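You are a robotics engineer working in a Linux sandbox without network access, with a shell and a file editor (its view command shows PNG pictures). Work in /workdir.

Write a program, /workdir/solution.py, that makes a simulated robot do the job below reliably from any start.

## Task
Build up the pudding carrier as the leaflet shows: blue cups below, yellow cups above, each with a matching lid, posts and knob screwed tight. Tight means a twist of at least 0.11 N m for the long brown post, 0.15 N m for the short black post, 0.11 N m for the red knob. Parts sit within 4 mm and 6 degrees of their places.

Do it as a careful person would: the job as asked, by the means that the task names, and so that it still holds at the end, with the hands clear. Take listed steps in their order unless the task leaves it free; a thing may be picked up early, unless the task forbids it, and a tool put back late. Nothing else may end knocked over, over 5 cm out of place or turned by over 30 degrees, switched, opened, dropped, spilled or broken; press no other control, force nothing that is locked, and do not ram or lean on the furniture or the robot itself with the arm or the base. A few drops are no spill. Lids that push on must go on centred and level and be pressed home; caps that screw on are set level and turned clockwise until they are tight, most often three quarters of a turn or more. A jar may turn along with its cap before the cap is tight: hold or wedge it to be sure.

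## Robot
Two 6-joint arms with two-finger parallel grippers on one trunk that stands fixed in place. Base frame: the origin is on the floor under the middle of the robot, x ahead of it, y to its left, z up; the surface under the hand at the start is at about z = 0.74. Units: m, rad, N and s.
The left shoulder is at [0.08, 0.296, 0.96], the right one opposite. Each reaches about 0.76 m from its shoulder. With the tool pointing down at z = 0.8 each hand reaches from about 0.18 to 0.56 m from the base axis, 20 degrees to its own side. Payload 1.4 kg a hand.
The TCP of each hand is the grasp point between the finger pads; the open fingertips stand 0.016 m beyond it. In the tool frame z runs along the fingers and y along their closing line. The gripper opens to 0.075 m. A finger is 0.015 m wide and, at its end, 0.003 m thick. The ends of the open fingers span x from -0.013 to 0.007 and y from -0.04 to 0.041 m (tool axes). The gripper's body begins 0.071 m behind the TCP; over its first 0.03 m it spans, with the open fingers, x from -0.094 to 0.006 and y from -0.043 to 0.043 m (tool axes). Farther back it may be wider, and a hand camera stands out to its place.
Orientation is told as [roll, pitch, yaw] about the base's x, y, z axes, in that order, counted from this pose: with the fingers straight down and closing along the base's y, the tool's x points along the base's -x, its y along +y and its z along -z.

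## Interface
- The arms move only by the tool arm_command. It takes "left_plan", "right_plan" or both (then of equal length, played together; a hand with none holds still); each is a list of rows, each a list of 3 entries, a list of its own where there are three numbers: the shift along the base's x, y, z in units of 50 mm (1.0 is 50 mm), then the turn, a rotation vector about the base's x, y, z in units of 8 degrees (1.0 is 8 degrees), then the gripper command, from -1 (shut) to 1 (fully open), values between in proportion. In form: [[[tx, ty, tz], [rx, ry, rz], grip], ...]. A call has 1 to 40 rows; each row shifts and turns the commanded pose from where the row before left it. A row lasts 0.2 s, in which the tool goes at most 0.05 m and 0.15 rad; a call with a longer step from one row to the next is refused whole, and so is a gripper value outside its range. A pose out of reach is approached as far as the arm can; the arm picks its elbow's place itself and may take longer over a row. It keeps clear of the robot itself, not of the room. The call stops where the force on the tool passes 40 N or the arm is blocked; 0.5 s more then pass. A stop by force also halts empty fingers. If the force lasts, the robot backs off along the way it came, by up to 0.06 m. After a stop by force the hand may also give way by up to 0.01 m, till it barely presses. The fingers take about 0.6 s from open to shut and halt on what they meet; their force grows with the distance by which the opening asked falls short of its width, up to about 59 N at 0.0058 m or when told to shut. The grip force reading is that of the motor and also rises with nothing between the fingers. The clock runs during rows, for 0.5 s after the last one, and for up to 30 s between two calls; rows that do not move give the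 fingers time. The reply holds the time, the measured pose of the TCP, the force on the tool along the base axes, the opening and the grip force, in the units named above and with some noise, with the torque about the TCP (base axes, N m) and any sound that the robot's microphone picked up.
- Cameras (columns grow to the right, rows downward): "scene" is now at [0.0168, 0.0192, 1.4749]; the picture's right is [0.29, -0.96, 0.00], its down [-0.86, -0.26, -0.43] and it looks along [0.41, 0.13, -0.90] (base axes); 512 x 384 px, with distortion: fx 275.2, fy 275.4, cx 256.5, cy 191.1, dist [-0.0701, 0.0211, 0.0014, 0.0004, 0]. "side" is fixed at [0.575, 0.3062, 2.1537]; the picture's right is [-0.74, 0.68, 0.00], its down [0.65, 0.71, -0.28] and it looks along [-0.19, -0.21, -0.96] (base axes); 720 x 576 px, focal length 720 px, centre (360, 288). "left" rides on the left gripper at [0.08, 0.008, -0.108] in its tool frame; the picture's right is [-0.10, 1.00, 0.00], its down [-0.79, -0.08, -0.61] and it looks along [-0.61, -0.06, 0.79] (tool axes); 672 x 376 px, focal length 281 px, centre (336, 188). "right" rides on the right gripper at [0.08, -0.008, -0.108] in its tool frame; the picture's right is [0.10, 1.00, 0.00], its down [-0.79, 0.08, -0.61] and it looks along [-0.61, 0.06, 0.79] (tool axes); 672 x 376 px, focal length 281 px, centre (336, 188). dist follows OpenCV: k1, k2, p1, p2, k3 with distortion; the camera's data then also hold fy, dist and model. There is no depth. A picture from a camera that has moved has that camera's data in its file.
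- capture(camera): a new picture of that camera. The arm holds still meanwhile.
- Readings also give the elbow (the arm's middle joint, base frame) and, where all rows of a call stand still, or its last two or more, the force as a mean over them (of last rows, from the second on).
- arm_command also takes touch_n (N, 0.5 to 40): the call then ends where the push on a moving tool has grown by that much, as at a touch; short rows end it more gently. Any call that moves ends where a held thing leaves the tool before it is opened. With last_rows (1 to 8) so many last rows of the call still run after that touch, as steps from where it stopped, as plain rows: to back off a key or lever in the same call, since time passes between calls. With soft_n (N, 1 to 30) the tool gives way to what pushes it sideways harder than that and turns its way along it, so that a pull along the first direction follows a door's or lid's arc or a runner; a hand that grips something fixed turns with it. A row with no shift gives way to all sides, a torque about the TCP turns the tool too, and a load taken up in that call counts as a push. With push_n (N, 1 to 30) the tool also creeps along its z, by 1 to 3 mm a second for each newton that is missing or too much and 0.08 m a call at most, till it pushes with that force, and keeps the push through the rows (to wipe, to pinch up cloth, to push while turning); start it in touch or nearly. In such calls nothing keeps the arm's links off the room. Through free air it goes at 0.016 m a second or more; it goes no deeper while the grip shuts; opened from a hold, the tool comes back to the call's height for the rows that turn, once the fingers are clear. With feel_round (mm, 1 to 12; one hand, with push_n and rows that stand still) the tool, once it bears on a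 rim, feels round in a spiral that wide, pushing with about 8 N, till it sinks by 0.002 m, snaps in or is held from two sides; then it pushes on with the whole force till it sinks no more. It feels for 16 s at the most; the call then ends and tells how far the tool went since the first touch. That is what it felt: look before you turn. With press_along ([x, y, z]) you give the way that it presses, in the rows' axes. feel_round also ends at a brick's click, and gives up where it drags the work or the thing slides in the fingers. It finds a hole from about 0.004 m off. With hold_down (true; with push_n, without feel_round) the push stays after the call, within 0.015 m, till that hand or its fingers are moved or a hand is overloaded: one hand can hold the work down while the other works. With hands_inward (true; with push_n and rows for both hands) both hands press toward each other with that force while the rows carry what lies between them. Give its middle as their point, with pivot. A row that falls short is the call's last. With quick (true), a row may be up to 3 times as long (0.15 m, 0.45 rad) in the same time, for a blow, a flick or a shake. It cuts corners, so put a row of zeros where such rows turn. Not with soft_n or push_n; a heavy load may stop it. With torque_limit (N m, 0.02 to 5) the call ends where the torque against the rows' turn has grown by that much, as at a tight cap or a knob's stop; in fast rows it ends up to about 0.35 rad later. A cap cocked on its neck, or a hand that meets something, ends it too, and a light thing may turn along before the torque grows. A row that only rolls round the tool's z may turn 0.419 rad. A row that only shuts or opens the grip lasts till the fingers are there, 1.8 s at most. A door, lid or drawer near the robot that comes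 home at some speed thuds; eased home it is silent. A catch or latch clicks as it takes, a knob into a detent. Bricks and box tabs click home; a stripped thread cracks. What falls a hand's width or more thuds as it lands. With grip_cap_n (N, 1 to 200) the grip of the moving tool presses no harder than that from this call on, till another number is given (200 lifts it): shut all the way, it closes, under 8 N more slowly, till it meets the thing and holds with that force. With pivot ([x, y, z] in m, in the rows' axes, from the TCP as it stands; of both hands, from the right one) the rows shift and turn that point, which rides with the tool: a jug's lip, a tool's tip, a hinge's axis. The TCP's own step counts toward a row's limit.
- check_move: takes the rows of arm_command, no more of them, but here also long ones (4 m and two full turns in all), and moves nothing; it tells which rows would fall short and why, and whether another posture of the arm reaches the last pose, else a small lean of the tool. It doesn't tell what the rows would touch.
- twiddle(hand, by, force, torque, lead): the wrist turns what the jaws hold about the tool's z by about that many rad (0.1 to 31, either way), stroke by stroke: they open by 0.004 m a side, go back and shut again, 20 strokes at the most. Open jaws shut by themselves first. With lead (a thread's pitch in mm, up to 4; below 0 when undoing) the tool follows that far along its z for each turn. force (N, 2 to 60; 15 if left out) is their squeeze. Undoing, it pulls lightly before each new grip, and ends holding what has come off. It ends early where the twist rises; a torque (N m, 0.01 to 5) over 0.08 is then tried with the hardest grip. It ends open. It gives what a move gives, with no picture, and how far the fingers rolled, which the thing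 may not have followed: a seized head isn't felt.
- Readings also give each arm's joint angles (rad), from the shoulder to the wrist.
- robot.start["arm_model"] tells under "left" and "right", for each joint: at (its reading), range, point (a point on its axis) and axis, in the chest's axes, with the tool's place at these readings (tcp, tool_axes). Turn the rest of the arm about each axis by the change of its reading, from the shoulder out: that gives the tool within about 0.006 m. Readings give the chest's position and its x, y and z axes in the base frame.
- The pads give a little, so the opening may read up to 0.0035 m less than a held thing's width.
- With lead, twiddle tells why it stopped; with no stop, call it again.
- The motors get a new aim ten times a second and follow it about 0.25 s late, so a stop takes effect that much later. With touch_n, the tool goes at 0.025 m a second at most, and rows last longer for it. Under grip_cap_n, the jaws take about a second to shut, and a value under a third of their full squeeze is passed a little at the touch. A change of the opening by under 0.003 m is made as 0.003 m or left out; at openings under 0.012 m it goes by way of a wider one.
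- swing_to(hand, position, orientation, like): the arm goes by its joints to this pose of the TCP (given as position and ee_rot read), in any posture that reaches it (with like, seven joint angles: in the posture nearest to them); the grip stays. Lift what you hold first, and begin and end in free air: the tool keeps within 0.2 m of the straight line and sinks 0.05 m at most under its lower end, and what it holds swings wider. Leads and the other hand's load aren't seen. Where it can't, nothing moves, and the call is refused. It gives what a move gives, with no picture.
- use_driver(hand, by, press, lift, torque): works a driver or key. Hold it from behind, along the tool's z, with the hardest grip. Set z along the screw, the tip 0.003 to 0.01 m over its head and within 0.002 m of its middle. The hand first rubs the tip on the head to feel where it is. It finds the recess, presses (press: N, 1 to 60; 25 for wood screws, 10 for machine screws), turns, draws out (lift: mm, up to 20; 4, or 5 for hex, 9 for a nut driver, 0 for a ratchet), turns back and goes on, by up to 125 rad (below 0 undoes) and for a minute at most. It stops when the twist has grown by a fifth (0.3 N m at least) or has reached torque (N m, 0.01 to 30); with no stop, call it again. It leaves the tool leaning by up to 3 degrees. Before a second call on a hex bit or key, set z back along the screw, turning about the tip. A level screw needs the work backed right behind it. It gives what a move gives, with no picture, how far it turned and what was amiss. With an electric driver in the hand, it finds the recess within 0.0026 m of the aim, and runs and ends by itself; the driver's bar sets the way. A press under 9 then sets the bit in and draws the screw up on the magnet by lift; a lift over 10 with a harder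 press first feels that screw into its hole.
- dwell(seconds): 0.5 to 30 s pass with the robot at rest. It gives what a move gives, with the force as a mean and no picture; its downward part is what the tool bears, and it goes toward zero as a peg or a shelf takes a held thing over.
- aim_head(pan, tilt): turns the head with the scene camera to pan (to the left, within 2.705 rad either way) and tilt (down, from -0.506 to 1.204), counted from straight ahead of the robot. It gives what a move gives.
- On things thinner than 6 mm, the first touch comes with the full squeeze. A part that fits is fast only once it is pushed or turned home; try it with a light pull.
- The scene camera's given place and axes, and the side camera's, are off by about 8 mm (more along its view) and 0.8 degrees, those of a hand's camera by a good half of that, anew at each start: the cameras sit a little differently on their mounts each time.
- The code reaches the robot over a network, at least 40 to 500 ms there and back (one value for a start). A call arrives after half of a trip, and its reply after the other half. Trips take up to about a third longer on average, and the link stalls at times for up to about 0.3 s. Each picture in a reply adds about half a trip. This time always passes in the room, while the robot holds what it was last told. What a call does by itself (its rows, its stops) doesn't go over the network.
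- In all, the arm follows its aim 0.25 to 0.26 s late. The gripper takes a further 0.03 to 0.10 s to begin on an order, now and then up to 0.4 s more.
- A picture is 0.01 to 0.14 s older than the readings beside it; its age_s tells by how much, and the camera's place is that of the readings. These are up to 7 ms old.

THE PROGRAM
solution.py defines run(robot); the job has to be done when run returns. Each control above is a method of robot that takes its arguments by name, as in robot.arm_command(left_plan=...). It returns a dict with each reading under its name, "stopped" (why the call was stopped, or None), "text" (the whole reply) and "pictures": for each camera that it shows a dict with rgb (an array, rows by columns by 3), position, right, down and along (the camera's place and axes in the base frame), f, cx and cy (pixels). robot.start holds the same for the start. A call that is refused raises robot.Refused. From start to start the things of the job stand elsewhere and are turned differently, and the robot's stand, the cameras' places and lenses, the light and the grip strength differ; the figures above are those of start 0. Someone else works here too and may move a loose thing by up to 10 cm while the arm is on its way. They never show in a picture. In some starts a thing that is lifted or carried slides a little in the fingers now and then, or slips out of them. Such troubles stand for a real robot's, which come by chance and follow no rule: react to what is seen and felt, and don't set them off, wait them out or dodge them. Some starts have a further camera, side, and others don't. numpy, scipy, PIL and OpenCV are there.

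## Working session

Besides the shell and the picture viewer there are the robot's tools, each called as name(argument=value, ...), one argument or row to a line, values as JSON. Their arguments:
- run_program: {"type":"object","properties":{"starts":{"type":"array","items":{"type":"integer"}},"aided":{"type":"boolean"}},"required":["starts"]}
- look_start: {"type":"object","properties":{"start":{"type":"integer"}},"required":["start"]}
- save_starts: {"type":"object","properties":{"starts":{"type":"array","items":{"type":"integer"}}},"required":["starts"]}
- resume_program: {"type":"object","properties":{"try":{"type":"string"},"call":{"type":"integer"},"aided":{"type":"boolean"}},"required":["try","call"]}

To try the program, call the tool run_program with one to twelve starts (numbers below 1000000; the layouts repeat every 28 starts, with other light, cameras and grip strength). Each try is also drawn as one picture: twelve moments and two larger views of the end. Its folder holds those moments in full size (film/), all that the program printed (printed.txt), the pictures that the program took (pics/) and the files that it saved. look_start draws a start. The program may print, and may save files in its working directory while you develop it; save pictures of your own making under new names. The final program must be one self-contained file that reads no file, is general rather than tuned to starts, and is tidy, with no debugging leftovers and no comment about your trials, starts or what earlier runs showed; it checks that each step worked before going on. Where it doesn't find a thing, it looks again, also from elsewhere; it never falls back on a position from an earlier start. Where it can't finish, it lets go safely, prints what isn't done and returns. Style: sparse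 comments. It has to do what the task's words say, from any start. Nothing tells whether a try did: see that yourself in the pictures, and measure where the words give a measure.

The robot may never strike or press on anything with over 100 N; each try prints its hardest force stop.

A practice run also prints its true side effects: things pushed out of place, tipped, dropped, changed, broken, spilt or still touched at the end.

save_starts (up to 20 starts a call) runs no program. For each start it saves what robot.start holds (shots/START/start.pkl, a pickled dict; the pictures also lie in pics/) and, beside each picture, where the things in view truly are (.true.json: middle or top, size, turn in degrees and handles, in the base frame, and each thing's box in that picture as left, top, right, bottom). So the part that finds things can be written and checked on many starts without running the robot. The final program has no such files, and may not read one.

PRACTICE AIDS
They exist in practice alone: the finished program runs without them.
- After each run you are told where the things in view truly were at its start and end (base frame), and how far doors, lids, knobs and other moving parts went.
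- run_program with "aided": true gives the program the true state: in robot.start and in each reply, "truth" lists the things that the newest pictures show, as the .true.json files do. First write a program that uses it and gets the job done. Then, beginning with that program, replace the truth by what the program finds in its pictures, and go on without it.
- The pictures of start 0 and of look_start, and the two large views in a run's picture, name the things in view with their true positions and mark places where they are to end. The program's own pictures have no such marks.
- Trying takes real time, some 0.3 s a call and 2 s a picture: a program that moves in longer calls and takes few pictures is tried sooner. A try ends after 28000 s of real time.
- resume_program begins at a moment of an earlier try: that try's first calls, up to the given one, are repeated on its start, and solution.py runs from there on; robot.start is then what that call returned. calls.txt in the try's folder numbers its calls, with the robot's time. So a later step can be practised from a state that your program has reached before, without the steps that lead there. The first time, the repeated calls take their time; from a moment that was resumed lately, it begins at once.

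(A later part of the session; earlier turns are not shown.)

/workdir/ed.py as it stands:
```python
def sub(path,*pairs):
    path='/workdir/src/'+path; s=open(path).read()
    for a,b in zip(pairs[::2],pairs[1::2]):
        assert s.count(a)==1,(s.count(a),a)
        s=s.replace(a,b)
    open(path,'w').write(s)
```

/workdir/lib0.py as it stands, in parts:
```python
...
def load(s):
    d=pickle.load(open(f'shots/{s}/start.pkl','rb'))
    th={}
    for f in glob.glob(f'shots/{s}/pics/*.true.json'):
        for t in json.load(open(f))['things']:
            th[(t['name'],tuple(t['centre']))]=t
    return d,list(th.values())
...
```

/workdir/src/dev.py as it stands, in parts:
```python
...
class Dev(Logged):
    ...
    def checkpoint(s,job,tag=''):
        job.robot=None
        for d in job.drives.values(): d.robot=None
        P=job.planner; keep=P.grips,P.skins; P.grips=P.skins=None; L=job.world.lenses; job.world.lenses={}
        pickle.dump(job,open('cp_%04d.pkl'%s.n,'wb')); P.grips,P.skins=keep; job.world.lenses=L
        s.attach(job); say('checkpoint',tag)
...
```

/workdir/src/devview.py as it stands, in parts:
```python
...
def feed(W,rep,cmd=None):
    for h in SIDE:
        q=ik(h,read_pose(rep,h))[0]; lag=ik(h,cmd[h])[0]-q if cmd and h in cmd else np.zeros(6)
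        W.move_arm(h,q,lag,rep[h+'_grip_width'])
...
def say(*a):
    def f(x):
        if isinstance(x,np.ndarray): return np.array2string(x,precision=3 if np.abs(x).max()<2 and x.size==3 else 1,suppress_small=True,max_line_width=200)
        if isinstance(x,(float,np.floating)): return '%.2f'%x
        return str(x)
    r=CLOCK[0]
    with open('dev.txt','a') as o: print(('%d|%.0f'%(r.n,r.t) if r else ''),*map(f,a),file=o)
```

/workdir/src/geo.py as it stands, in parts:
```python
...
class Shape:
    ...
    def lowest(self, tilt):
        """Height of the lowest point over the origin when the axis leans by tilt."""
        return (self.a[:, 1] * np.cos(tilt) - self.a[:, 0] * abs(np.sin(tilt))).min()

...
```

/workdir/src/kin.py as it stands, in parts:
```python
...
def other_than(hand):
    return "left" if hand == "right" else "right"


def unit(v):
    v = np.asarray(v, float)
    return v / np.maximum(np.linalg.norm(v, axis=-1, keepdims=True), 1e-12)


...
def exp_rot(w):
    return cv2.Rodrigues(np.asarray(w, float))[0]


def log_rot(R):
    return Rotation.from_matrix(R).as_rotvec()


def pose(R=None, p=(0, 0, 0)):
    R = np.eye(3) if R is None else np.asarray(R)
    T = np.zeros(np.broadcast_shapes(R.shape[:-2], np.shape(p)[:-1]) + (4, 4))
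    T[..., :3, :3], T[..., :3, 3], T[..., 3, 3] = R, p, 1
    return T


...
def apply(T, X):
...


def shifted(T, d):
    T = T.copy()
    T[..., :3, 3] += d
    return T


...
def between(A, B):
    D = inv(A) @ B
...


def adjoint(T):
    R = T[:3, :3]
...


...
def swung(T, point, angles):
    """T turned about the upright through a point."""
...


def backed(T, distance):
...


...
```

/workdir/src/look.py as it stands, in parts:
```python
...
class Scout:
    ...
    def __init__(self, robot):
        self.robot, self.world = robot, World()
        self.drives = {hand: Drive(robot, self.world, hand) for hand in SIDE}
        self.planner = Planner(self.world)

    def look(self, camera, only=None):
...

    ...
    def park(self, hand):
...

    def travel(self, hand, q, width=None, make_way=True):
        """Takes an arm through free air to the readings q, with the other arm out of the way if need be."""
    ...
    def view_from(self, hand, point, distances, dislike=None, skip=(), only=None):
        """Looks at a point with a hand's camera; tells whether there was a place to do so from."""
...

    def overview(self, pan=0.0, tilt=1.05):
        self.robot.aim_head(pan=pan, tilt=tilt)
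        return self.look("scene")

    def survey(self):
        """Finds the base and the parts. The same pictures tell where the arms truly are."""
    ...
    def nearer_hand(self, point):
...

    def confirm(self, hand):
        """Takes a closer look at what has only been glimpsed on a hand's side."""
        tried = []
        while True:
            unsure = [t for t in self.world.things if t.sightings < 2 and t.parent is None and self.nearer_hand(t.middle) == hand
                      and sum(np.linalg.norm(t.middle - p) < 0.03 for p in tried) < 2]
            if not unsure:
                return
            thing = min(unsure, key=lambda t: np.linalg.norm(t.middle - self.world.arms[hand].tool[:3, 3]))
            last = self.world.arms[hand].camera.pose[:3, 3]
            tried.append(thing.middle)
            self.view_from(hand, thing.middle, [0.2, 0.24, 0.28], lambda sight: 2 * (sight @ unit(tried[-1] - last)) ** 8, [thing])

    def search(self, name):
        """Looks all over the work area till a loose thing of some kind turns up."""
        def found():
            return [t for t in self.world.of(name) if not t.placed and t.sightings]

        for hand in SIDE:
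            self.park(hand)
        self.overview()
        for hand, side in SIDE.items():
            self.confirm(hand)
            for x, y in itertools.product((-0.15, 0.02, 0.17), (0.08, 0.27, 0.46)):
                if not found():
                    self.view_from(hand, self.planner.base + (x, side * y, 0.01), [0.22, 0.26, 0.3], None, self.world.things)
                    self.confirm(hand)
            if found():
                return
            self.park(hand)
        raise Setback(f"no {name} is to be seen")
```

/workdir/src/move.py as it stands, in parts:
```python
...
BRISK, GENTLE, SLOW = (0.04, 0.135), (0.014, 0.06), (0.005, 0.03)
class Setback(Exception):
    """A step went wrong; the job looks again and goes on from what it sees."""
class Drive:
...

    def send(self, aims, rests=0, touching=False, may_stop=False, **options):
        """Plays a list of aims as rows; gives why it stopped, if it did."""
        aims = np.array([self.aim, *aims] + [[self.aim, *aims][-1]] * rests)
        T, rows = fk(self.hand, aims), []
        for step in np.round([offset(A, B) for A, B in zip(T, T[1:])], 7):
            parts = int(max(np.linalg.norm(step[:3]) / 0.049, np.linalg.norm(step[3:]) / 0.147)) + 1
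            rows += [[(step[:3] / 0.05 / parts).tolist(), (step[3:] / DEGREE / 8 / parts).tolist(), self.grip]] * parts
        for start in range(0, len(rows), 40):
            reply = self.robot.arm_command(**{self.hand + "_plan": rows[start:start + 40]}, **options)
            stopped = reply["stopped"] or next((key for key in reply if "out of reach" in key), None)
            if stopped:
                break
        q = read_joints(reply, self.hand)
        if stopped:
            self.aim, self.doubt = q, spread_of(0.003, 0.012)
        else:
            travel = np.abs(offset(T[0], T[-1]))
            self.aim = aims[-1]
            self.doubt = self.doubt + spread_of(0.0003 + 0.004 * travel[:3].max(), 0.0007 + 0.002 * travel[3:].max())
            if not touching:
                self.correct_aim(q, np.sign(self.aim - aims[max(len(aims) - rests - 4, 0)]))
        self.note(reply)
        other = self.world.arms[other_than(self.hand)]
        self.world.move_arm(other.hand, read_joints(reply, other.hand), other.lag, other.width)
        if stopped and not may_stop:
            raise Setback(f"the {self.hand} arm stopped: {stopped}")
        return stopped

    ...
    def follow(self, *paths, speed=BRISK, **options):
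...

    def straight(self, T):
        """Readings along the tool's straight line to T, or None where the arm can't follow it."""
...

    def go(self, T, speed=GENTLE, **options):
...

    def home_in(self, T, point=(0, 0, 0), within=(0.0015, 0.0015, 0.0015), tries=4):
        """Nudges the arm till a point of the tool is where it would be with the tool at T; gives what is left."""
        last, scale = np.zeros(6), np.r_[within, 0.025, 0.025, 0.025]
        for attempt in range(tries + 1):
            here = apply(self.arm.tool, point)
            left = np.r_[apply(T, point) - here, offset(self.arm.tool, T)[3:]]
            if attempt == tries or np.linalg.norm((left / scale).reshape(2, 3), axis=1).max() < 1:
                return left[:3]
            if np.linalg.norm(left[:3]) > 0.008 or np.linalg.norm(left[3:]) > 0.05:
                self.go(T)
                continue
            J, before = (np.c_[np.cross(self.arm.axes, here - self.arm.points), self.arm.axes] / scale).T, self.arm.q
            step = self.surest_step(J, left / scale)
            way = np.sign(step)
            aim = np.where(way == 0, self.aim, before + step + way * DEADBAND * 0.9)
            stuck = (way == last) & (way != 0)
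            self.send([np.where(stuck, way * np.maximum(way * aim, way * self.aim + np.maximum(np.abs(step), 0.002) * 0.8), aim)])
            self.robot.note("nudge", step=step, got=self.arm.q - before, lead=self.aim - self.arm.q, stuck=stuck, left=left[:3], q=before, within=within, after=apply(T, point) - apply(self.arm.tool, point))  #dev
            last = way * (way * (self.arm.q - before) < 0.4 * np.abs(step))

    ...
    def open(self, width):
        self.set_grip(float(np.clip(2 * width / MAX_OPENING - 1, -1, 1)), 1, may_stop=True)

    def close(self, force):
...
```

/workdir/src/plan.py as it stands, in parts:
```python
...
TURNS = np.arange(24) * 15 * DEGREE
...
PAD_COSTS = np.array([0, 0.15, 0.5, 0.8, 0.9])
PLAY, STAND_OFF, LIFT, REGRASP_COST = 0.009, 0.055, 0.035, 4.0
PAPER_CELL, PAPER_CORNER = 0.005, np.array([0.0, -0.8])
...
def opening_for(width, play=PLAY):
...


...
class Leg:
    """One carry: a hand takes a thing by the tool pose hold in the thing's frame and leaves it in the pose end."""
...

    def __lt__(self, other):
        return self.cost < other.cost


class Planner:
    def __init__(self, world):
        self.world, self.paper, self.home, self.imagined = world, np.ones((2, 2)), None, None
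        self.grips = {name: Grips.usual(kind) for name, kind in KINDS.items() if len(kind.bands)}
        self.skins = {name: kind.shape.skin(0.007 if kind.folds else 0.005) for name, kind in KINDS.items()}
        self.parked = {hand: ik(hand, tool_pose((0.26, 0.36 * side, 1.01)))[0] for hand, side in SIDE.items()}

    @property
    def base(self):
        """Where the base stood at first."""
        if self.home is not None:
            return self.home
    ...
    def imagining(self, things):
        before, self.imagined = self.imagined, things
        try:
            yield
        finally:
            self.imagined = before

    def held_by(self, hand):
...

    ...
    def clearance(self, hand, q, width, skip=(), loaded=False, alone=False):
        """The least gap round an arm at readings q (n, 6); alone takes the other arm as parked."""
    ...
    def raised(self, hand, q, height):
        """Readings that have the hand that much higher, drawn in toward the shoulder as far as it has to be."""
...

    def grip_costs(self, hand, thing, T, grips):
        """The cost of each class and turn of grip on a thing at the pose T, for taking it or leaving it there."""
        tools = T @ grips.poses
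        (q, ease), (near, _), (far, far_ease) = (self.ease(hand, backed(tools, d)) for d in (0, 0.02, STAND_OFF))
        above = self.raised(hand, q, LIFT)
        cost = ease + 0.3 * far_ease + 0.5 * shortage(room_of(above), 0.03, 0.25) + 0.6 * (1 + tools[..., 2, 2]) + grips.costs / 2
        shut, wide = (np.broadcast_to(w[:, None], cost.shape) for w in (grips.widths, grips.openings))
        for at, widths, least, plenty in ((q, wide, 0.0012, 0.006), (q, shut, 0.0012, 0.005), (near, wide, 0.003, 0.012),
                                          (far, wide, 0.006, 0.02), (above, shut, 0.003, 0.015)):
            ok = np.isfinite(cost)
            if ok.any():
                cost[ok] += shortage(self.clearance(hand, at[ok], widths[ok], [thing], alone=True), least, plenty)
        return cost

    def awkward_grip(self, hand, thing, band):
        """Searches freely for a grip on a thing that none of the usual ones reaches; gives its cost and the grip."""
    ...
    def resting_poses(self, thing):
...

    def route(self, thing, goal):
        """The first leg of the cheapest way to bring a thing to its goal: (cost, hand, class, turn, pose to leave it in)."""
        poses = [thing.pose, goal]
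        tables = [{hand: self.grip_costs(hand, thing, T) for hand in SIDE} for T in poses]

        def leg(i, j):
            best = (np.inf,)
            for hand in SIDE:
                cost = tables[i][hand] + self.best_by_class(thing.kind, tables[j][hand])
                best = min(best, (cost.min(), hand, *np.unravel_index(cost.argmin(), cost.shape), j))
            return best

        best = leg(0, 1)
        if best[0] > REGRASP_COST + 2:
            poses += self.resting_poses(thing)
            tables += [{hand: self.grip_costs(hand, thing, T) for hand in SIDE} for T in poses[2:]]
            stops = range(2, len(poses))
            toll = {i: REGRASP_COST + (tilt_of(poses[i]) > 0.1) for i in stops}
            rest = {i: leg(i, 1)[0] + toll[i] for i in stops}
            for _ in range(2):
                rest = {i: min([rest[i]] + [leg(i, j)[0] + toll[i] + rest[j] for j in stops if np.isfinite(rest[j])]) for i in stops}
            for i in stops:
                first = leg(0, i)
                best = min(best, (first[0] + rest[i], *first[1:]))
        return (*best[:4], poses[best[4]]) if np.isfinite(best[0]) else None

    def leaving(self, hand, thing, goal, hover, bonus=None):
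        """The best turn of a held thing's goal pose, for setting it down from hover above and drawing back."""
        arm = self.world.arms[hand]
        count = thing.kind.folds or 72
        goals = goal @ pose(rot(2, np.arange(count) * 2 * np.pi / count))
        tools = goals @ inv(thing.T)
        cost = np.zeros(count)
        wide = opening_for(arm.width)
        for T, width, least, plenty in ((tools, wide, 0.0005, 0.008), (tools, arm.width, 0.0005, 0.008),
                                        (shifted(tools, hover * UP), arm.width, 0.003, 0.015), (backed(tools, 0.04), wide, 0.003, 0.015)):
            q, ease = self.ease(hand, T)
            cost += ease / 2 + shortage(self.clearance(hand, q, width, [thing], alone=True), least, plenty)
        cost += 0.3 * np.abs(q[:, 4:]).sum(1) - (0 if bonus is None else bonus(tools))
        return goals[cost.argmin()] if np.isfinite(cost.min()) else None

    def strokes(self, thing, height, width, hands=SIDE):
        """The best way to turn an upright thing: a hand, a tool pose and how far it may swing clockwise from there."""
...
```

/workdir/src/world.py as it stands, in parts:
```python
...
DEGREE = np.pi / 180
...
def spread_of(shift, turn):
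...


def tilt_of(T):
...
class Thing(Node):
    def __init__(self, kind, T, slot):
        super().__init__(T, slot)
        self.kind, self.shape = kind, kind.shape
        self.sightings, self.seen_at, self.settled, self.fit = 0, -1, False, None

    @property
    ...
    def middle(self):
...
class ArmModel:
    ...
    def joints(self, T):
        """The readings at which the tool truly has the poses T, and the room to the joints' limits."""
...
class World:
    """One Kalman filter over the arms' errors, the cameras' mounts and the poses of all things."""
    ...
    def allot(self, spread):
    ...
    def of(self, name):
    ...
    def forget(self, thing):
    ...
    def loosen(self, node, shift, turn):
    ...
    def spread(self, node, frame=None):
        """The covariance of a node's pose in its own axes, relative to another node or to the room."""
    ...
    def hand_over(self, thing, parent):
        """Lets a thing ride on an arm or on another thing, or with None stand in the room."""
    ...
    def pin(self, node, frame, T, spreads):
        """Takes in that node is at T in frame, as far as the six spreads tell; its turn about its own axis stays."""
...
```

View /workdir/start0/pics/000_scene.png

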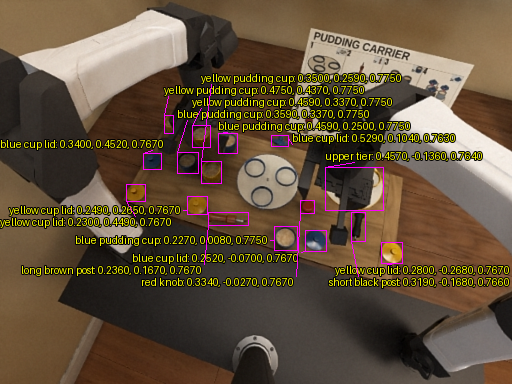

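```bash
cd /workdir; cp -r src v/src_backup_2215; python3 - <<'E'
from ed import sub
s=open('src/plan.py').read()
a=s.index('    def route(self, thing, goal):'); b=s.index('    def leaving(self')
s=s[:a]+'''    def tables(self, thing, T, grips=None, hands=SIDE):
        return {hand: self.grip_costs(hand, thing, T, grips or self.grips[thing.kind.name]) for hand in hands}

    def taking_cost(self, thing):
        return min(cost.min() for cost in self.tables(thing, thing.pose).values())

    def route(self, thing, goal, later=None):
        """The first leg of the cheapest way to bring a thing to its goal, by new grips if need be.
        With later, the things as they will stand when its turn comes, it is only put aside till then."""
        kind, grips, taking = thing.kind, self.grips[thing.kind.name], self.tables(thing, thing.pose)
        with self.imagining(later):
            arriving = self.tables(thing, goal)
            best = Leg(np.inf) if later else Leg.best(kind, grips, taking, arriving, goal)
            stops = self.resting_poses(thing) if best.cost > REGRASP_COST + 2 else []
            tables = [self.tables(thing, T) for T in stops]
        if not stops:
            return best
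        tolls = np.array([REGRASP_COST + (tilt_of(T) > 0.1) for T in stops])
        hops = np.array([[Leg.best(kind, grips, a, b).cost for b in tables] for a in tables])
        rest = tolls + [Leg.best(kind, grips, a, arriving).cost for a in tables]
        for _ in range(2):
            rest = np.minimum(rest, tolls + (hops + rest).min(1))
        best = min(best, *(Leg.best(kind, grips, taking, *way) for way in zip(tables, stops, rest)))
        if min(cost.min() for cost in taking.values()) > AWKWARD_COST + 1 or not best:
            for hand, band in itertools.product(SIDE, kind.bands):
                cost, odd = self.awkward_grip(hand, thing, band)
                if odd:
                    taking = {hand: np.where(TURNS == 0, cost + AWKWARD_COST, np.inf)[None]}
                    best = min(best, *(Leg.best(kind, odd, taking, self.tables(thing, T, odd, [hand]), T, more) for T, more in zip(stops, rest)))
        return best

'''+s[b:]
open('src/plan.py','w').write(s)
sub('plan.py','''    def __lt__(self, other):
        return self.cost < other.cost
''','''    def __lt__(self, other):
        return self.cost < other.cost

    def __bool__(self):
        return bool(np.isfinite(self.cost))

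    @classmethod
    def best(cls, kind, grips, taking, leaving, end=None, rest=0.0):
        """The cheapest leg, from each hand's costs of taking and of leaving; it may be left turned as its symmetry allows."""
        legs, turns = [], kind.folds or len(TURNS)
        for hand, cost in taking.items():
            cost = cost + np.tile(leaving[hand].reshape(len(cost), turns, -1).min(1), turns)
            legs.append(cls(cost.min() + rest, hand, grips, np.unravel_index(cost.argmin(), cost.shape), end))
        return min(legs)
''','PLAY, STAND_OFF, LIFT, REGRASP_COST = 0.009, 0.055, 0.035, 4.0','PLAY, STAND_OFF, LIFT = 0.009, 0.055, 0.035\nREGRASP_COST, AWKWARD_COST = 4.0, 2.5',
'before, self.imagined = self.imagined, things','before, self.imagined = self.imagined, things or self.imagined')
sub('move.py','def send(self, aims, rests=0, touching=False, may_stop=False, **options):\n        """Plays a list of aims as rows; gives why it stopped, if it did."""',
'def send(self, aims, rests=0, touching=False, expect=(), **options):\n        """Plays a list of aims as rows; gives why it stopped, if it did, and one of the words in expect tells of it."""',
'if stopped and not may_stop:','if stopped and not any(word in stopped for word in expect):',
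'''np.maximum(np.abs(step), 0.002) * 0.8), aim)])''','''np.maximum(np.abs(step), 0.002) * 0.8), aim)], expect=["reach"])''',
'1, may_stop=True)','1, expect=[""])')
E
cat > t_p1.py <<'E'
import sys; sys.path.insert(0,'src')
from plan import *; from devview import *; from lib0 import load
import time
np.set_printoptions(precision=2,suppress=True,linewidth=200)
LAY=pickle.load(open('v/layouts.pkl','rb'))
def build(s):
    d,truth=load(s); b,L=LAY[s]
    W=World(); feed(W,d)
    def add(n,T): t=Thing(KINDS[n],T,W.allot(np.eye(6)*1e-8)); W.things.append(t); return t
    add('base',pose(None,(*b,BOARD)))
    for n,T in L:
        T=shifted(T,UP*max(0,TABLE-T[2,3]-KINDS[n].shape.lowest(tilt_of(T)))); add(n,T)
    return W,b
def steps_of(b):
    rings=[pose(None,(*(b+c/1000),0)) for c in RING_CENTRES]; tz=0.767+.072
    steps=[('long post',pose(None,(*b,0.767)))]+[('blue cup',shifted(r,0.767*UP)) for r in rings[::-1]]+[('blue lid',shifted(r,(0.767+.036)*UP)) for r in rings[::-1]]+[('tier',pose(None,(*b,tz)))]
    return steps+[('yellow cup',shifted(r,(tz+.003)*UP)) for r in rings[::-1]]+[('yellow lid',shifted(r,(tz+.039)*UP)) for r in rings[::-1]]+[('short post',pose(None,(*b,tz+.02))),('knob',pose(None,(*b,tz+.084)))]
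def desc(t): return '%s(%.2f,%.2f t%.0f)'%(t.kind.name,*t.middle[:2],np.degrees(tilt_of(t.T)))
if __name__=='__main__':
  P=None
  for s in map(int,sys.argv[1:]):
    W,b=build(s); t0=time.time(); P=P or Planner(W); P.world=W; res=[]; S=steps_of(b); done=[W.things[0]]
    for t in W.things[1:]:
        k=max(i for i,(n,g) in enumerate(S) if n==t.kind.name); later=W.things+[Thing(KINDS[n],g,None) for n,g in S[:k]]
        with P.imagining(later): c=P.taking_cost(t)
        if c>3.5:
            now=P.taking_cost(t)
            if now+.5<c or not np.isfinite(c):
                leg=P.route(t,S[k][1],later); res.append('STAGE %s %.1f/%.1f leg %.1f;'%(desc(t),c,now,leg.cost))
                if leg: t.T=leg.end
    for n,g in S:
        t=min([t for t in W.of(n) if t not in done],key=P.taking_cost); out=desc(t); show=False
        for i in range(4):
            leg=P.route(t,g)
            if not leg: out+=' NONE'; show=True; break
            out+=' %.1f%s'%(leg.cost,leg.hand[0]); show|=leg.cost>4.5
            if leg.end is g: break
            t.T=leg.end; out+='>t%.0f'%np.degrees(tilt_of(t.T))
        if show: res.append(out+';')
        t.T=g; done.append(t)
    print(s,b,'%.0fs'%(time.time()-t0),' '.join(res),flush=True)
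E
export OMP_NUM_THREADS=1 OPENBLAS_NUM_THREADS=1; (python3 t_p1.py $(seq 0 2 27) > v/p_a.txt 2>&1 &); timeout 570 python3 t_p1.py $(seq 1 2 27) > v/p_b.txt 2>&1; sort -n v/p_a.txt v/p_b.txt
```

```text
0 [0.38 0.1 ] 16s 
1 [0.53 0.05] 21s STAGE long post(0.69,0.12 t90) inf/inf leg 13.4;
2 [0.53 0.  ] 27s STAGE blue cup(0.71,0.03 t88) inf/inf leg 10.0; short post(0.41,-0.03 t93) 8.2r>t93 1.1r;
3 [ 0.53 -0.1 ] 47s STAGE yellow cup(0.69,-0.03 t28) inf/inf leg 8.6; STAGE short post(0.34,-0.18 t112) inf/inf leg inf; STAGE knob(0.66,-0.11 t0) inf/0.3 leg 4.9; blue cup(0.69,0.11 t27) 5.8l>t88 0.3l; short post(0.34,-0.18 t112) 10.5l>t93 1.1l;
4 [ 0.48 -0.05] 25s long post(0.65,-0.06 t102) 9.0r>t91 0.9r; yellow cup(0.58,0.37 t88) 5.6l>t88 0.4l; short post(0.28,0.19 t106) 7.5l>t93 1.1l;
5 [0.53 0.  ] 28s STAGE short post(0.69,0.08 t106) inf/inf leg 10.4;
6 [0.48 0.05] 24s long post(0.27,0.18 t103) 6.9l>t91 0.9r; yellow cup(0.66,0.11 t79) 7.0l>t88 0.3r; short post(0.60,-0.04 t93) 8.2r>t93 1.1l;
7 [0.48 0.05] 23s STAGE knob(0.60,0.06 t0) inf/0.2 leg 4.7;
8 [ 0.48 -0.1 ] 32s STAGE long post(0.61,-0.01 t91) inf/inf leg 8.0; STAGE short post(0.34,-0.13 t93) inf/0.6 leg 7.2;
9 [ 0.48 -0.1 ] 20s short post(0.36,-0.15 t93) 8.2r>t93 1.1l;
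10 [0.38 0.  ] 64s STAGE yellow lid(0.19,0.33 t37) inf/inf leg inf; STAGE short post(0.21,-0.05 t93) inf/0.3 leg 6.7; STAGE knob(0.18,-0.15 t63) inf/inf leg inf; long post(0.40,-0.13 t91) 6.5r>t91 0.9r; yellow lid(0.19,0.33 t37) NONE; knob(0.18,-0.15 t63) NONE;
11 [0.43 0.  ] 19s long post(0.21,0.10 t90) 7.4r>t91 0.9r;
12 [ 0.43 -0.1 ] 22s long post(0.56,-0.10 t91) 6.9r>t91 0.9r;
13 [ 0.53 -0.05] 26s STAGE long post(0.67,0.07 t75) inf/inf leg 8.1; STAGE short post(0.61,-0.21 t92) inf/1.0 leg 9.4;
14 [0.48 0.05] 31s knob(0.35,-0.40 t180) NONE;
15 [0.43 0.05] 16s 
16 [ 0.48 -0.05] 24s STAGE blue cup(0.66,0.06 t79) inf/2.1 leg 7.8; short post(0.61,-0.15 t80) 8.3r>t93 1.1l;
17 [0.43 0.05] 21s yellow cup(0.50,0.47 t90) 5.6l>t88 0.3r;
18 [0.48 0.05] 16s 
19 [ 0.48 -0.05] 21s yellow cup(0.66,0.21 t79) 5.6l>t88 0.4l;
20 [ 0.48 -0.1 ] 21s short post(0.28,-0.35 t107) 7.4r>t93 1.1l;
21 [0.48 0.05] 21s STAGE short post(0.61,0.14 t80) inf/0.7 leg 5.5;
22 [ 0.53 -0.1 ] 23s STAGE yellow cup(0.71,-0.05 t88) inf/inf leg 9.3; short post(0.49,0.02 t92) 8.5l>t93 1.1l;
23 [0.43 0.  ] 26s STAGE short post(0.55,0.07 t84) inf/0.6 leg 5.5; long post(0.21,0.19 t90) 7.2l>t91 0.9r;
25 [0.38 0.  ] 24s long post(0.23,0.09 t90) 6.9l>t91 0.9l; blue cup(0.56,0.01 t88) 6.0l>t88 0.7r;
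27 [0.43 0.  ] 19s long post(0.40,0.15 t91) 6.4l>t91 0.9l;
```

```bash
cd /workdir; cat > src/handle.py <<'E'
from look import *


def gap_between(A, B):
    """How far apart two poses of a round thing are, and by what angle their axes differ."""
    return np.linalg.norm(A[:3, 3] - B[:3, 3]), np.arccos(np.clip(A[:3, 2] @ B[:3, 2], -1, 1))


class Handler(Scout):
    """Takes things up and sets them down."""

    def refind(self, thing, camera):
        """Looks at a thing again; it may turn out to lie elsewhere."""
        middle = thing.middle
        self.look(camera)
        if thing in self.world.things:
            return thing
        near = [t for t in self.loose(thing.kind.name) if np.linalg.norm(t.middle - middle) < 0.13]
        if not near:
            self.missed_at = middle
            raise Setback(f"the {thing.kind.name} has gone from its place")
        return min(near, key=lambda t: np.linalg.norm(t.middle - middle))

    def take(self, thing, plan):
        """Takes a thing up by the leg that plan(thing) gives; returns the thing and the leg."""
        for _ in range(5):
            leg, planned = plan(thing), thing.pose
            say("take", thing.kind.name, leg.hand, thing.middle, "cost", leg.cost, "tilt", tilt_of(thing.pose) / DEGREE, "tool", leg and 180 - tilt_of(thing.pose @ leg.hold) / DEGREE, leg and leg.end[:3, 3])  #dev
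            drive = self.drives[leg.hand]
            self.park(other_than(leg.hand))
            self.travel(leg.hand, drive.arm.joints(backed(thing.pose @ leg.hold, STAND_OFF))[0], leg.opening)
            for distance in (0.022, 0):
                seen = self.refind(thing, leg.hand)
                shift, lean = gap_between(seen.pose, planned)
                if seen is not thing or shift > 0.012 or lean > 0.25 or (not distance and shift > 0.005 and leg.cost > REGRASP_COST + 4):
                    thing = seen
                    if not distance:
                        self.withdraw(drive)
                    break
                drive.go(backed(thing.pose @ leg.hold, distance))
            else:
                self.grasp(drive, thing, leg)
                return thing, leg
        raise Setback(f"the {thing.kind.name} doesn't stay where it is")

    def grasp(self, drive, thing, leg):
        world, arm = self.world, drive.arm
        left = drive.home_in(thing.pose @ leg.hold, within=(0.002, 0.002, 0.0015), tries=3)
        width = drive.close(thing.kind.force)
        say("  closed", width * 1000, "left", left * 1000)  #dev
        if not -0.005 < width - leg.width < 0.003:
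            drive.open(leg.opening)
            world.loosen(thing, 0.005, 0.15)
            self.withdraw(drive)
            self.look(leg.hand)
            raise Setback(f"the grip missed the {thing.kind.name}")
        thing.taken_from, thing.held_width = thing.pose, width
        world.hand_over(thing, arm)
        self.centre_in_hand(thing, leg.hold)
        drive.follow(self.planner.lifting(leg.hand, LIFT), speed=GENTLE)
        self.check_hold(drive, thing)

    def centre_in_hand(self, thing, hold):
        """The shutting fingers shift a thing to their middle and square it to their pads."""
        band = np.array([0, 0, apply(hold, (0, 0, 0.006))[2]])
        point, axis = apply(thing.T, band), thing.T[:3, 2]
        R = exp_rot(np.cross(axis, unit(axis * (1, 0, 1)))) @ thing.T[:3, :3]
        thing.T = pose(R, point * (1, 0, 1) - R @ band)
        lever = adjoint(pose(None, band))
        self.world.P[thing.slot, thing.slot] += lever @ spread_of(0.0012, [0.04, 0.04, 0.04 * bool(thing.kind.folds)]) @ lever.T

    def check_hold(self, drive, thing):
        """Measures how a thing sits in the hand, and that it still does."""
        self.look(drive.hand)
        if not self.seen(thing) and drive.arm.width < thing.held_width - 0.004:
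            raise Setback(f"the {thing.kind.name} has slipped from the fingers")
        say("  in hand", self.seen(thing), getattr(thing.fit, "score", 0), between(np.eye(4), thing.T) * 1000, np.sqrt(np.diag(self.world.spread(thing, drive.arm))) * 1000)  #dev

    def withdraw(self, drive):
        """Draws an empty hand back or up, whichever leaves it more room."""
        paths = [path for path in (drive.straight(backed(drive.arm.tool, 0.045)), self.planner.lifting(drive.hand, 0.045)) if path is not None]
        rooms = [np.minimum(self.planner.clearance(drive.hand, path, drive.arm.width), 0.003).mean() for path in paths]
        drive.follow(paths[np.argmax(rooms)], speed=GENTLE, expect=["reach"])

    def let_go(self, drive, thing, parent=None):
        drive.open(opening_for(drive.arm.width))
        self.world.hand_over(thing, parent)
        self.withdraw(drive)
        self.world.loosen(thing, 0.002, [0.05, 0.05, 0.03 * bool(thing.kind.folds)])

    def hover(self, drive, thing, site, height):
        """Brings a held thing over the pose site(); gives a function for the tool's pose with the thing some height over it."""
        goal = self.planner.leaving(drive.hand, thing, site(), height)
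        if goal is None:
            raise Setback(f"the {thing.kind.name} can't be set down as it is held")
        turn = inv(site()) @ goal

        def tool(height):
            return shifted(site() @ turn, height * UP) @ inv(thing.T)

        self.travel(drive.hand, drive.arm.joints(tool(height))[0])
        self.check_hold(drive, thing)
        return tool

    def set_down(self, drive, thing, site, rim=0.0, parent=None):
        """Lowers a held thing to the pose site(), past a rim of some height, and lets go."""
        tool = self.hover(drive, thing, site, rim + 0.022)
        for last in (False, False, True):
            drive.go(tool(rim + 0.006))
            self.check_hold(drive, thing)
            if rim:
                left = drive.home_in(tool(rim + 0.004), thing.T[:3, 3], (0.0012, 0.0012, 0.003), 5)
                say("  over", left * 1000)  #dev
            drive.go(tool(-0.002), SLOW, touching=True)
            if (thing.pose - site())[2, 3] > 0.002:
                drive.go(tool(-0.005), SLOW, touching=True)
            say("  down", (thing.pose - site())[:3, 3] * 1000)  #dev
            if (thing.pose - site())[2, 3] < (0.008 if last or not rim else 0.003):
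                self.let_go(drive, thing, parent)
                return
        raise Setback(f"the {thing.kind.name} doesn't go down into its place")

    def put_aside(self, drive, thing):
        """Gets a held thing out of the hand, on to a free spot or back to where it was."""
        for T in [*self.planner.resting_poses(thing), thing.taken_from]:
            if self.planner.leaving(drive.hand, thing, T, 0.022) is not None:
                self.set_down(drive, thing, lambda: T)
                self.look(drive.hand)
                return
        raise Setback(f"there is nowhere to put the {thing.kind.name}")
E
cat > src/screw.py <<'E'
from handle import *

TURNING, TIGHTENING = (0.03, 0.11), (0.008, 0.025)


class Fitter(Handler):
    """Slides parts over studs and screws them tight."""

    @property
    def base(self):
        return self.world.of("base")[0]

    def jostled(self, shift, turn):
        """The base isn't fixed: whatever touches the carrier may move it."""
        self.world.loosen(self.base, [shift, shift, 0], [0, 0, turn])

    def slide_on(self, drive, thing, site, tip, rest, parent):
        """Lowers a held thing over a stud whose tip is that high over the pose site(), to the height rest, and lets go."""
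        tool = self.hover(drive, thing, site, tip + 0.018)
        for _ in range(6):
            drive.go(tool(tip + 0.006))
            self.check_hold(drive, thing)
            left = drive.home_in(tool(tip + 0.004), thing.T[:3, 3], (0.0009, 0.0009, 0.0025), 6)
            say("  over", left * 1000, np.sqrt(np.diag(self.world.spread(thing, parent))) * 1000, "turn", between(site(), thing.pose)[3:] / DEGREE)  #dev
            for height in sorted({max(tip - 0.012, rest - 0.004), rest - 0.004}, reverse=True):
                drive.go(tool(height), SLOW, touching=True)
                short = (thing.pose - site())[2, 3] - max(height, rest)
                say("  slid", (thing.pose - site())[:3, 3] * 1000, "turn", between(site(), thing.pose)[3:] / DEGREE)  #dev
                if short > 0.004:
                    break
            else:
                self.jostled(0.001, 0.005)
                self.let_go(drive, thing, parent)
                return
            self.jostled(0.001, 0.005)
        raise Setback(f"the {thing.kind.name} doesn't go over its stud")

    def screw(self, thing, site, twist, force):
        """Turns a thing down its stud stroke by stroke, till it stands a twist with the fingers' force."""
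        world, (low, high, width) = self.world, thing.kind.bands[0]
        way = self.planner.strokes(thing, (low + high) / 2, width)
        if not way:
            raise Setback(f"there is no room to turn the {thing.kind.name}")
        hand, first, span = way
        say("screw", thing.kind.name, hand, span / DEGREE, 180 - tilt_of(first) / DEGREE)  #dev
        drive, arm, opening = self.drives[hand], world.arms[hand], width + 0.014
        first, carrier = shifted(first, -thing.pose[:3, 3]), [t for t in world.things if t.placed or t is self.base]

        def swing(start, end, speed, drift=0.0, **options):
            T = shifted(swung(first, (0, 0, 0), -np.linspace(start, end, 30)), thing.pose[:3, 3] + np.linspace(0, 1, 30)[:, None] * drift)
            return drive.follow(arm.joints(T)[0], speed=speed, **options)

        self.park(other_than(hand))
        self.travel(hand, arm.joints(backed(shifted(first, thing.pose[:3, 3]), STAND_OFF))[0], opening)
        self.look(hand)
        drive.go(shifted(first, thing.pose[:3, 3]))
        turned, proofs = 0.0, 0
        for _ in range(45):
            self.look(hand, carrier)
            drive.home_in(shifted(first, thing.pose[:3, 3]), within=(0.0015, 0.0015, 0.002), tries=3)
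            snug = proofs > 0
            if abs(drive.close(force if snug else 0.5 * force) - width) > 0.005:
                raise Setback(f"the grip missed the {thing.kind.name}")
            homeward = np.clip((self.planner.home - self.base.pose[:3, 3]) * (1, 1, 0), -0.002, 0.002)
            if snug:
                stopped = swing(0, 0.4, TIGHTENING, torque_limit=twist, touching=True, expect=[""])
            else:
                stopped = swing(0, span, TURNING, homeward, torque_limit=0.06, touching=True, expect=[""])
            reached = -log_rot(arm.tool[:3, :3] @ first[:3, :3].T)[2]
            turned += reached
            say("  stroke", snug, reached / DEGREE, turned / DEGREE, stopped and stopped[:70], "Tz", drive.reply[hand + "_torque"][2], drive.reply[hand + "_grip_force"], "gap", (thing.pose - site())[:3, 3] * 1000, "base", (self.base.pose[:2, 3] - self.planner.home[:2]) * 1000, np.arctan2(self.base.pose[1, 0], self.base.pose[0, 0]) / DEGREE, "tier", [round(between(self.base.pose, t.pose)[5] / DEGREE, 1) for t in carrier if t.kind.name == "tier"])  #dev
            proofs = proofs + 1 if stopped and "torque" in stopped else 0
            drive.open(opening)
            self.jostled(0.0015, 0.06 if snug else 0.02)
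            world.loosen(thing, [0.0002, 0.0002, 0.0004], [0.003, 0.003, 0])
            for tier in world.of("tier"):
                world.loosen(tier, 0, [0, 0, 0.03 * tier.placed])
            self.look(hand, carrier)
            if proofs == 3:
                self.withdraw(drive)
                return
            swing(reached, 0, BRISK)
        raise Setback(f"the {thing.kind.name} doesn't come tight")
E
cat > src/job.py <<'E'
from screw import *

SETBACKS = 30


class Place:
    """A place in the carrier, on the thing in the place under it. rim: the height of a rim round it; tip: that of a stud
    through it; twist and force: the torque and the grip that a screwed part is tightened with."""

    def __init__(self, name, under=None, offset=(0, 0, 0), rim=0.0, tip=0.0, twist=0.0, force=0.0):
        self.name, self.under, self.offset, self.rim, self.tip, self.twist, self.force = name, under, offset, rim, tip, twist, force
        self.thing, self.tight, self.tries = None, False, 0

    def site(self):
        return (self.under.thing.pose if self.under.thing else self.under.site()) @ pose(None, self.offset)

    @property
    def done(self):
        return self.thing is not None and (self.tight or not self.twist)

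    def errors(self):
        """How far its thing is off sideways and in height, how it leans and, if that matters, how it is turned."""
        D, fold = inv(self.site()) @ self.thing.pose, 2 * np.pi / (self.thing.kind.folds or np.inf)
        turn = (np.arctan2(D[1, 0], D[0, 0]) + fold / 2) % fold - fold / 2 if fold else 0.0
        return np.array([np.hypot(*D[:2, 3]), D[2, 3], tilt_of(D), turn])

    def holds(self, distance, angle):
        aside, above, lean, turn = np.abs(self.errors())
        return aside < distance and above < (0.0025 if self.done else 0.007) and max(lean, turn) < angle


def leaflet(base):
    """The places in the order of the leaflet, those of a kind together."""
    def level(colour, plate, height):
        cups = [Place(colour + " cup", plate, (*centre / 1000, height), rim=0.0065) for centre in RING_CENTRES]
        return cups + [Place(colour + " lid", cup, (0, 0, 0.036), rim=0.006) for cup in cups]

    tier = Place("tier", base, (0, 0, 0.085), tip=0.032)
    return [Place("long post", base, (0, 0, 0.013), tip=0.012, twist=0.15, force=32), *level("blue", base, 0.013),
            tier, *level("yellow", tier, 0.003),
            Place("short post", base, (0, 0, 0.105), tip=0.012, twist=0.19, force=40),
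            Place("knob", base, (0, 0, 0.169), tip=0.012, twist=0.15, force=24)]


class Job(Fitter):
    def __init__(self, robot):
        super().__init__(robot)
        self.ground = Place("base")
        self.places, self.reachable = leaflet(self.ground), {}

    def next_place(self):
        """Of the places of a kind, the far ones are filled first."""
        empty = [p for p in self.places if not p.done]
        return max((p for p in empty if p.name == empty[0].name), key=lambda p: p.site()[0, 3], default=None)

    def outlook(self, thing):
        """The last place that a thing may go to, and the things as they will stand by then."""
        empty = [p for p in self.places if not p.thing]
        last = max(i for i, p in enumerate(empty) if p.name == thing.kind.name)
        return empty[last].site(), self.world.things + [Thing(KINDS[p.name], p.site(), None) for p in empty[:last]]

    def look_ahead(self):
        """Puts aside whatever the growing carrier would put out of reach."""
        for thing in self.loose(*(p.name for p in self.places if not p.thing)):
            if thing in self.world.things and np.linalg.norm(thing.middle - self.reachable.get(thing, 0)) > 0.01:
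                self.reachable[thing] = thing.middle
                with self.planner.imagining(self.outlook(thing)[1]):
                    cost = self.planner.taking_cost(thing)
                if cost > 3.5 and np.linalg.norm(thing.middle - self.base.middle) < 0.25 and self.planner.taking_cost(thing) + 0.5 <= cost:
                    say("stage", thing.kind.name, thing.middle, cost)  #dev
                    del self.reachable[thing]
                    self.move_aside(thing)

    def move_aside(self, thing):
        thing, leg = self.take(thing, lambda t: self.route(t, *self.outlook(t)))
        self.set_down(self.drives[leg.hand], thing, lambda: leg.end)
        self.look(leg.hand)

    def route(self, thing, goal, later=None):
        leg = self.planner.route(thing, goal, later)
        if not leg:
            raise Setback(f"the {thing.kind.name} can't be gripped where it lies")
        return leg

    def bring(self, place):
        """Gets a part into a hand, held so that it can be left at its place."""
        for _ in range(5):
            if not self.loose(place.name):
                self.search(place.name)
            goal = place.site()
            thing, leg = self.take(min(self.loose(place.name), key=self.planner.taking_cost), lambda t: self.route(t, goal))
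            if leg.end is goal:
                return self.drives[leg.hand], thing
            self.set_down(self.drives[leg.hand], thing, lambda: leg.end)
            self.look(leg.hand)
        raise Setback(f"the {place.name} can't be got into the right grip")

    def fill(self, place):
        drive, thing = self.bring(place)
        if place.tip:
            self.slide_on(drive, thing, place.site, place.tip, 0.0037 * bool(place.twist), place.under.thing)
        else:
            self.set_down(drive, thing, place.site, place.rim, place.under.thing)
            self.jostled(0.0005, 0.005)
        place.thing, place.tries = thing, place.tries + 1
        self.check(drive.hand, place)

    def check(self, hand, place):
        """Looks whether a part has come to sit in its place; if it hasn't, it counts as loose again."""
        thing, limits = place.thing, (0.003, 4 * DEGREE) if place.tries < 3 else (0.004, 6 * DEGREE)
        self.look(hand)
        seen = self.seen(thing)
        say("  set", place.name, seen, getattr(thing.fit, "score", 0), place.errors() * (1000, 1000, 57.3, 57.3), (thing.pose - place.site())[:3, 3] * 1000)  #dev
        if not (seen and place.holds(*limits)):
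            self.look_anew(hand, thing)
            seen = seen or self.seen(thing)
            say("  again", self.seen(thing), getattr(thing.fit, "score", 0), place.errors() * (1000, 1000, 57.3, 57.3))  #dev
        if not (seen and place.holds(*limits)):
            self.vacate(place, seen)
            raise Setback(f"the {place.name} doesn't sit in its place")
        self.seat(place)

    def seat(self, place):
        """What sits in its place is level, and a stud centres it."""
        sideways, height = 0.0004 if place.tip else 1, 0.0005 if place.done else 1
        self.world.pin(place.thing, place.under.thing, pose(None, place.offset), [sideways, sideways, height, 0.006, 0.006, 9])

    def vacate(self, place, seen):
        thing, place.thing, place.tight = place.thing, None, False
        self.world.hand_over(thing, None)
        if not seen:
            self.missed_at = thing.middle
            self.world.forget(thing)

    def recover(self):
        """Empties the hands and gets them clear."""
        for hand, drive in self.drives.items():
            thing = self.planner.held_by(hand)
            if thing:
                drive.send([], 3, touching=True, expect=[""])
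                self.look(hand)
                if self.seen(thing) or drive.arm.width > thing.held_width - 0.004:
                    drive.follow(self.planner.lifting(hand, LIFT), speed=GENTLE)
                    self.put_aside(drive, thing)
                    continue
                self.missed_at = thing.middle
                self.world.forget(thing)
            if drive.grip == -1:
                drive.open(opening_for(drive.arm.width))
            if self.planner.clearance(hand, drive.arm.q[None], drive.arm.width)[0] < 0.012:
                self.withdraw(drive)

    def step(self):
        """Does the next thing that there is to do; tells whether there was one."""
        if self.ground.thing is None:
            self.survey()
            self.ground.thing = self.base
            return True
        place = self.next_place()
        if place is None:
            return False
        if place.thing is None:
            self.look_ahead()
            self.fill(place)
        else:
            self.screw(place.thing, place.site, place.twist, place.force)
            place.tight = True
            self.seat(place)
        return True

    def build(self):
        troubled, setbacks = False, 0
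        while setbacks < SETBACKS:
            try:
                if troubled:
                    self.recover()
                troubled = False
                if not self.step():
                    break
                self.robot.checkpoint(self)  #dev
            except (Setback, self.robot.Refused) as setback:
                print("Setback:", setback)
                say("SETBACK", setback)  #dev
                troubled, setbacks = True, setbacks + 1
        for hand in SIDE:
            self.park(hand)
E
python3 - <<'E'
from ed import sub
sub('plan.py','''    def grip_costs(self''','''    def lifting(self, hand, height):
        """The path that takes a hand straight up, as nearly as it can."""
        return np.array([self.raised(hand, self.world.arms[hand].q, z) for z in np.linspace(0, height, 8)])

    def grip_costs(self''')
sub('look.py','''        self.planner = Planner(self.world)
''','''        self.planner, self.missed_at = Planner(self.world), None

    def loose(self, *names):
        return [t for t in self.world.things if t.kind.name in names and t.parent is None and t.sightings]

    def seen(self, thing):
        return thing.seen_at == self.world.clock
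''','''    def overview(self''','''    def look_anew(self, hand, thing):
        """Looks at a thing from another side than the hand's camera has now."""
        last = unit(thing.middle - self.world.arms[hand].camera.pose[:3, 3])
        return self.view_from(hand, thing.middle, [0.18, 0.22, 0.27], lambda sight: 2 * (sight @ last) ** 8, [thing])

    def overview(self''','''            last = self.world.arms[hand].camera.pose[:3, 3]
            tried.append(thing.middle)
            self.view_from(hand, thing.middle, [0.2, 0.24, 0.28], lambda sight: 2 * (sight @ unit(tried[-1] - last)) ** 8, [thing])
''','''            tried.append(thing.middle)
            self.look_anew(hand, thing)
''')
s=open('src/look.py').read(); a=s.index('    def search(self')
s=s[:a]+'''    def search(self, name):
        """Looks for a loose thing of some kind, first round where one was missed and then all over the work area."""
        if self.missed_at is not None:
            centre, self.missed_at = np.r_[self.missed_at[:2], BOARD], None
            for far, step in ((0.24, (0, 0, 0)), (0.3, (-0.06, 0.06, 0)), (0.3, (0.06, -0.06, 0))):
                self.view_from(self.nearer_hand(centre), centre + step, [far, far + 0.04], None, self.world.things)
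                if self.loose(name):
                    return
        for hand in SIDE:
            self.park(hand)
        self.overview()
        for hand, side in SIDE.items():
            self.confirm(hand)
            for x, y in itertools.product((-0.15, 0.02, 0.17), (0.08, 0.27, 0.46)):
                if not self.loose(name):
                    self.view_from(hand, self.planner.base + (x, side * y, 0.01), [0.22, 0.26, 0.3], None, self.world.things)
                    self.confirm(hand)
            if self.loose(name):
                return
            self.park(hand)
        raise Setback(f"no {name} is to be seen")
'''
open('src/look.py','w').write(s)
sub('world.py','self.sightings, self.seen_at, self.settled, self.fit = 0, -1, False, None','self.sightings, self.seen_at, self.settled, self.fit = 0, -1, False, None\n        self.taken_from, self.held_width = None, None')
E
cat > stub.py <<'E'
import sys; sys.path.insert(0,'/workdir/src')
from job import *
from dev import *
def run(robot):
    robot=Dev(robot); J=Job(robot)
    try: J.build()
    except Exception: say(traceback.format_exc()); print(traceback.format_exc())
E
cp stub.py solution.py; python3 -c "import solution"; python3 -m pyflakes src/job.py 2>&1 | grep -v "may be undefined\|unable to detect" | head
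```

```text
python3.13: No module named pyflakes
```

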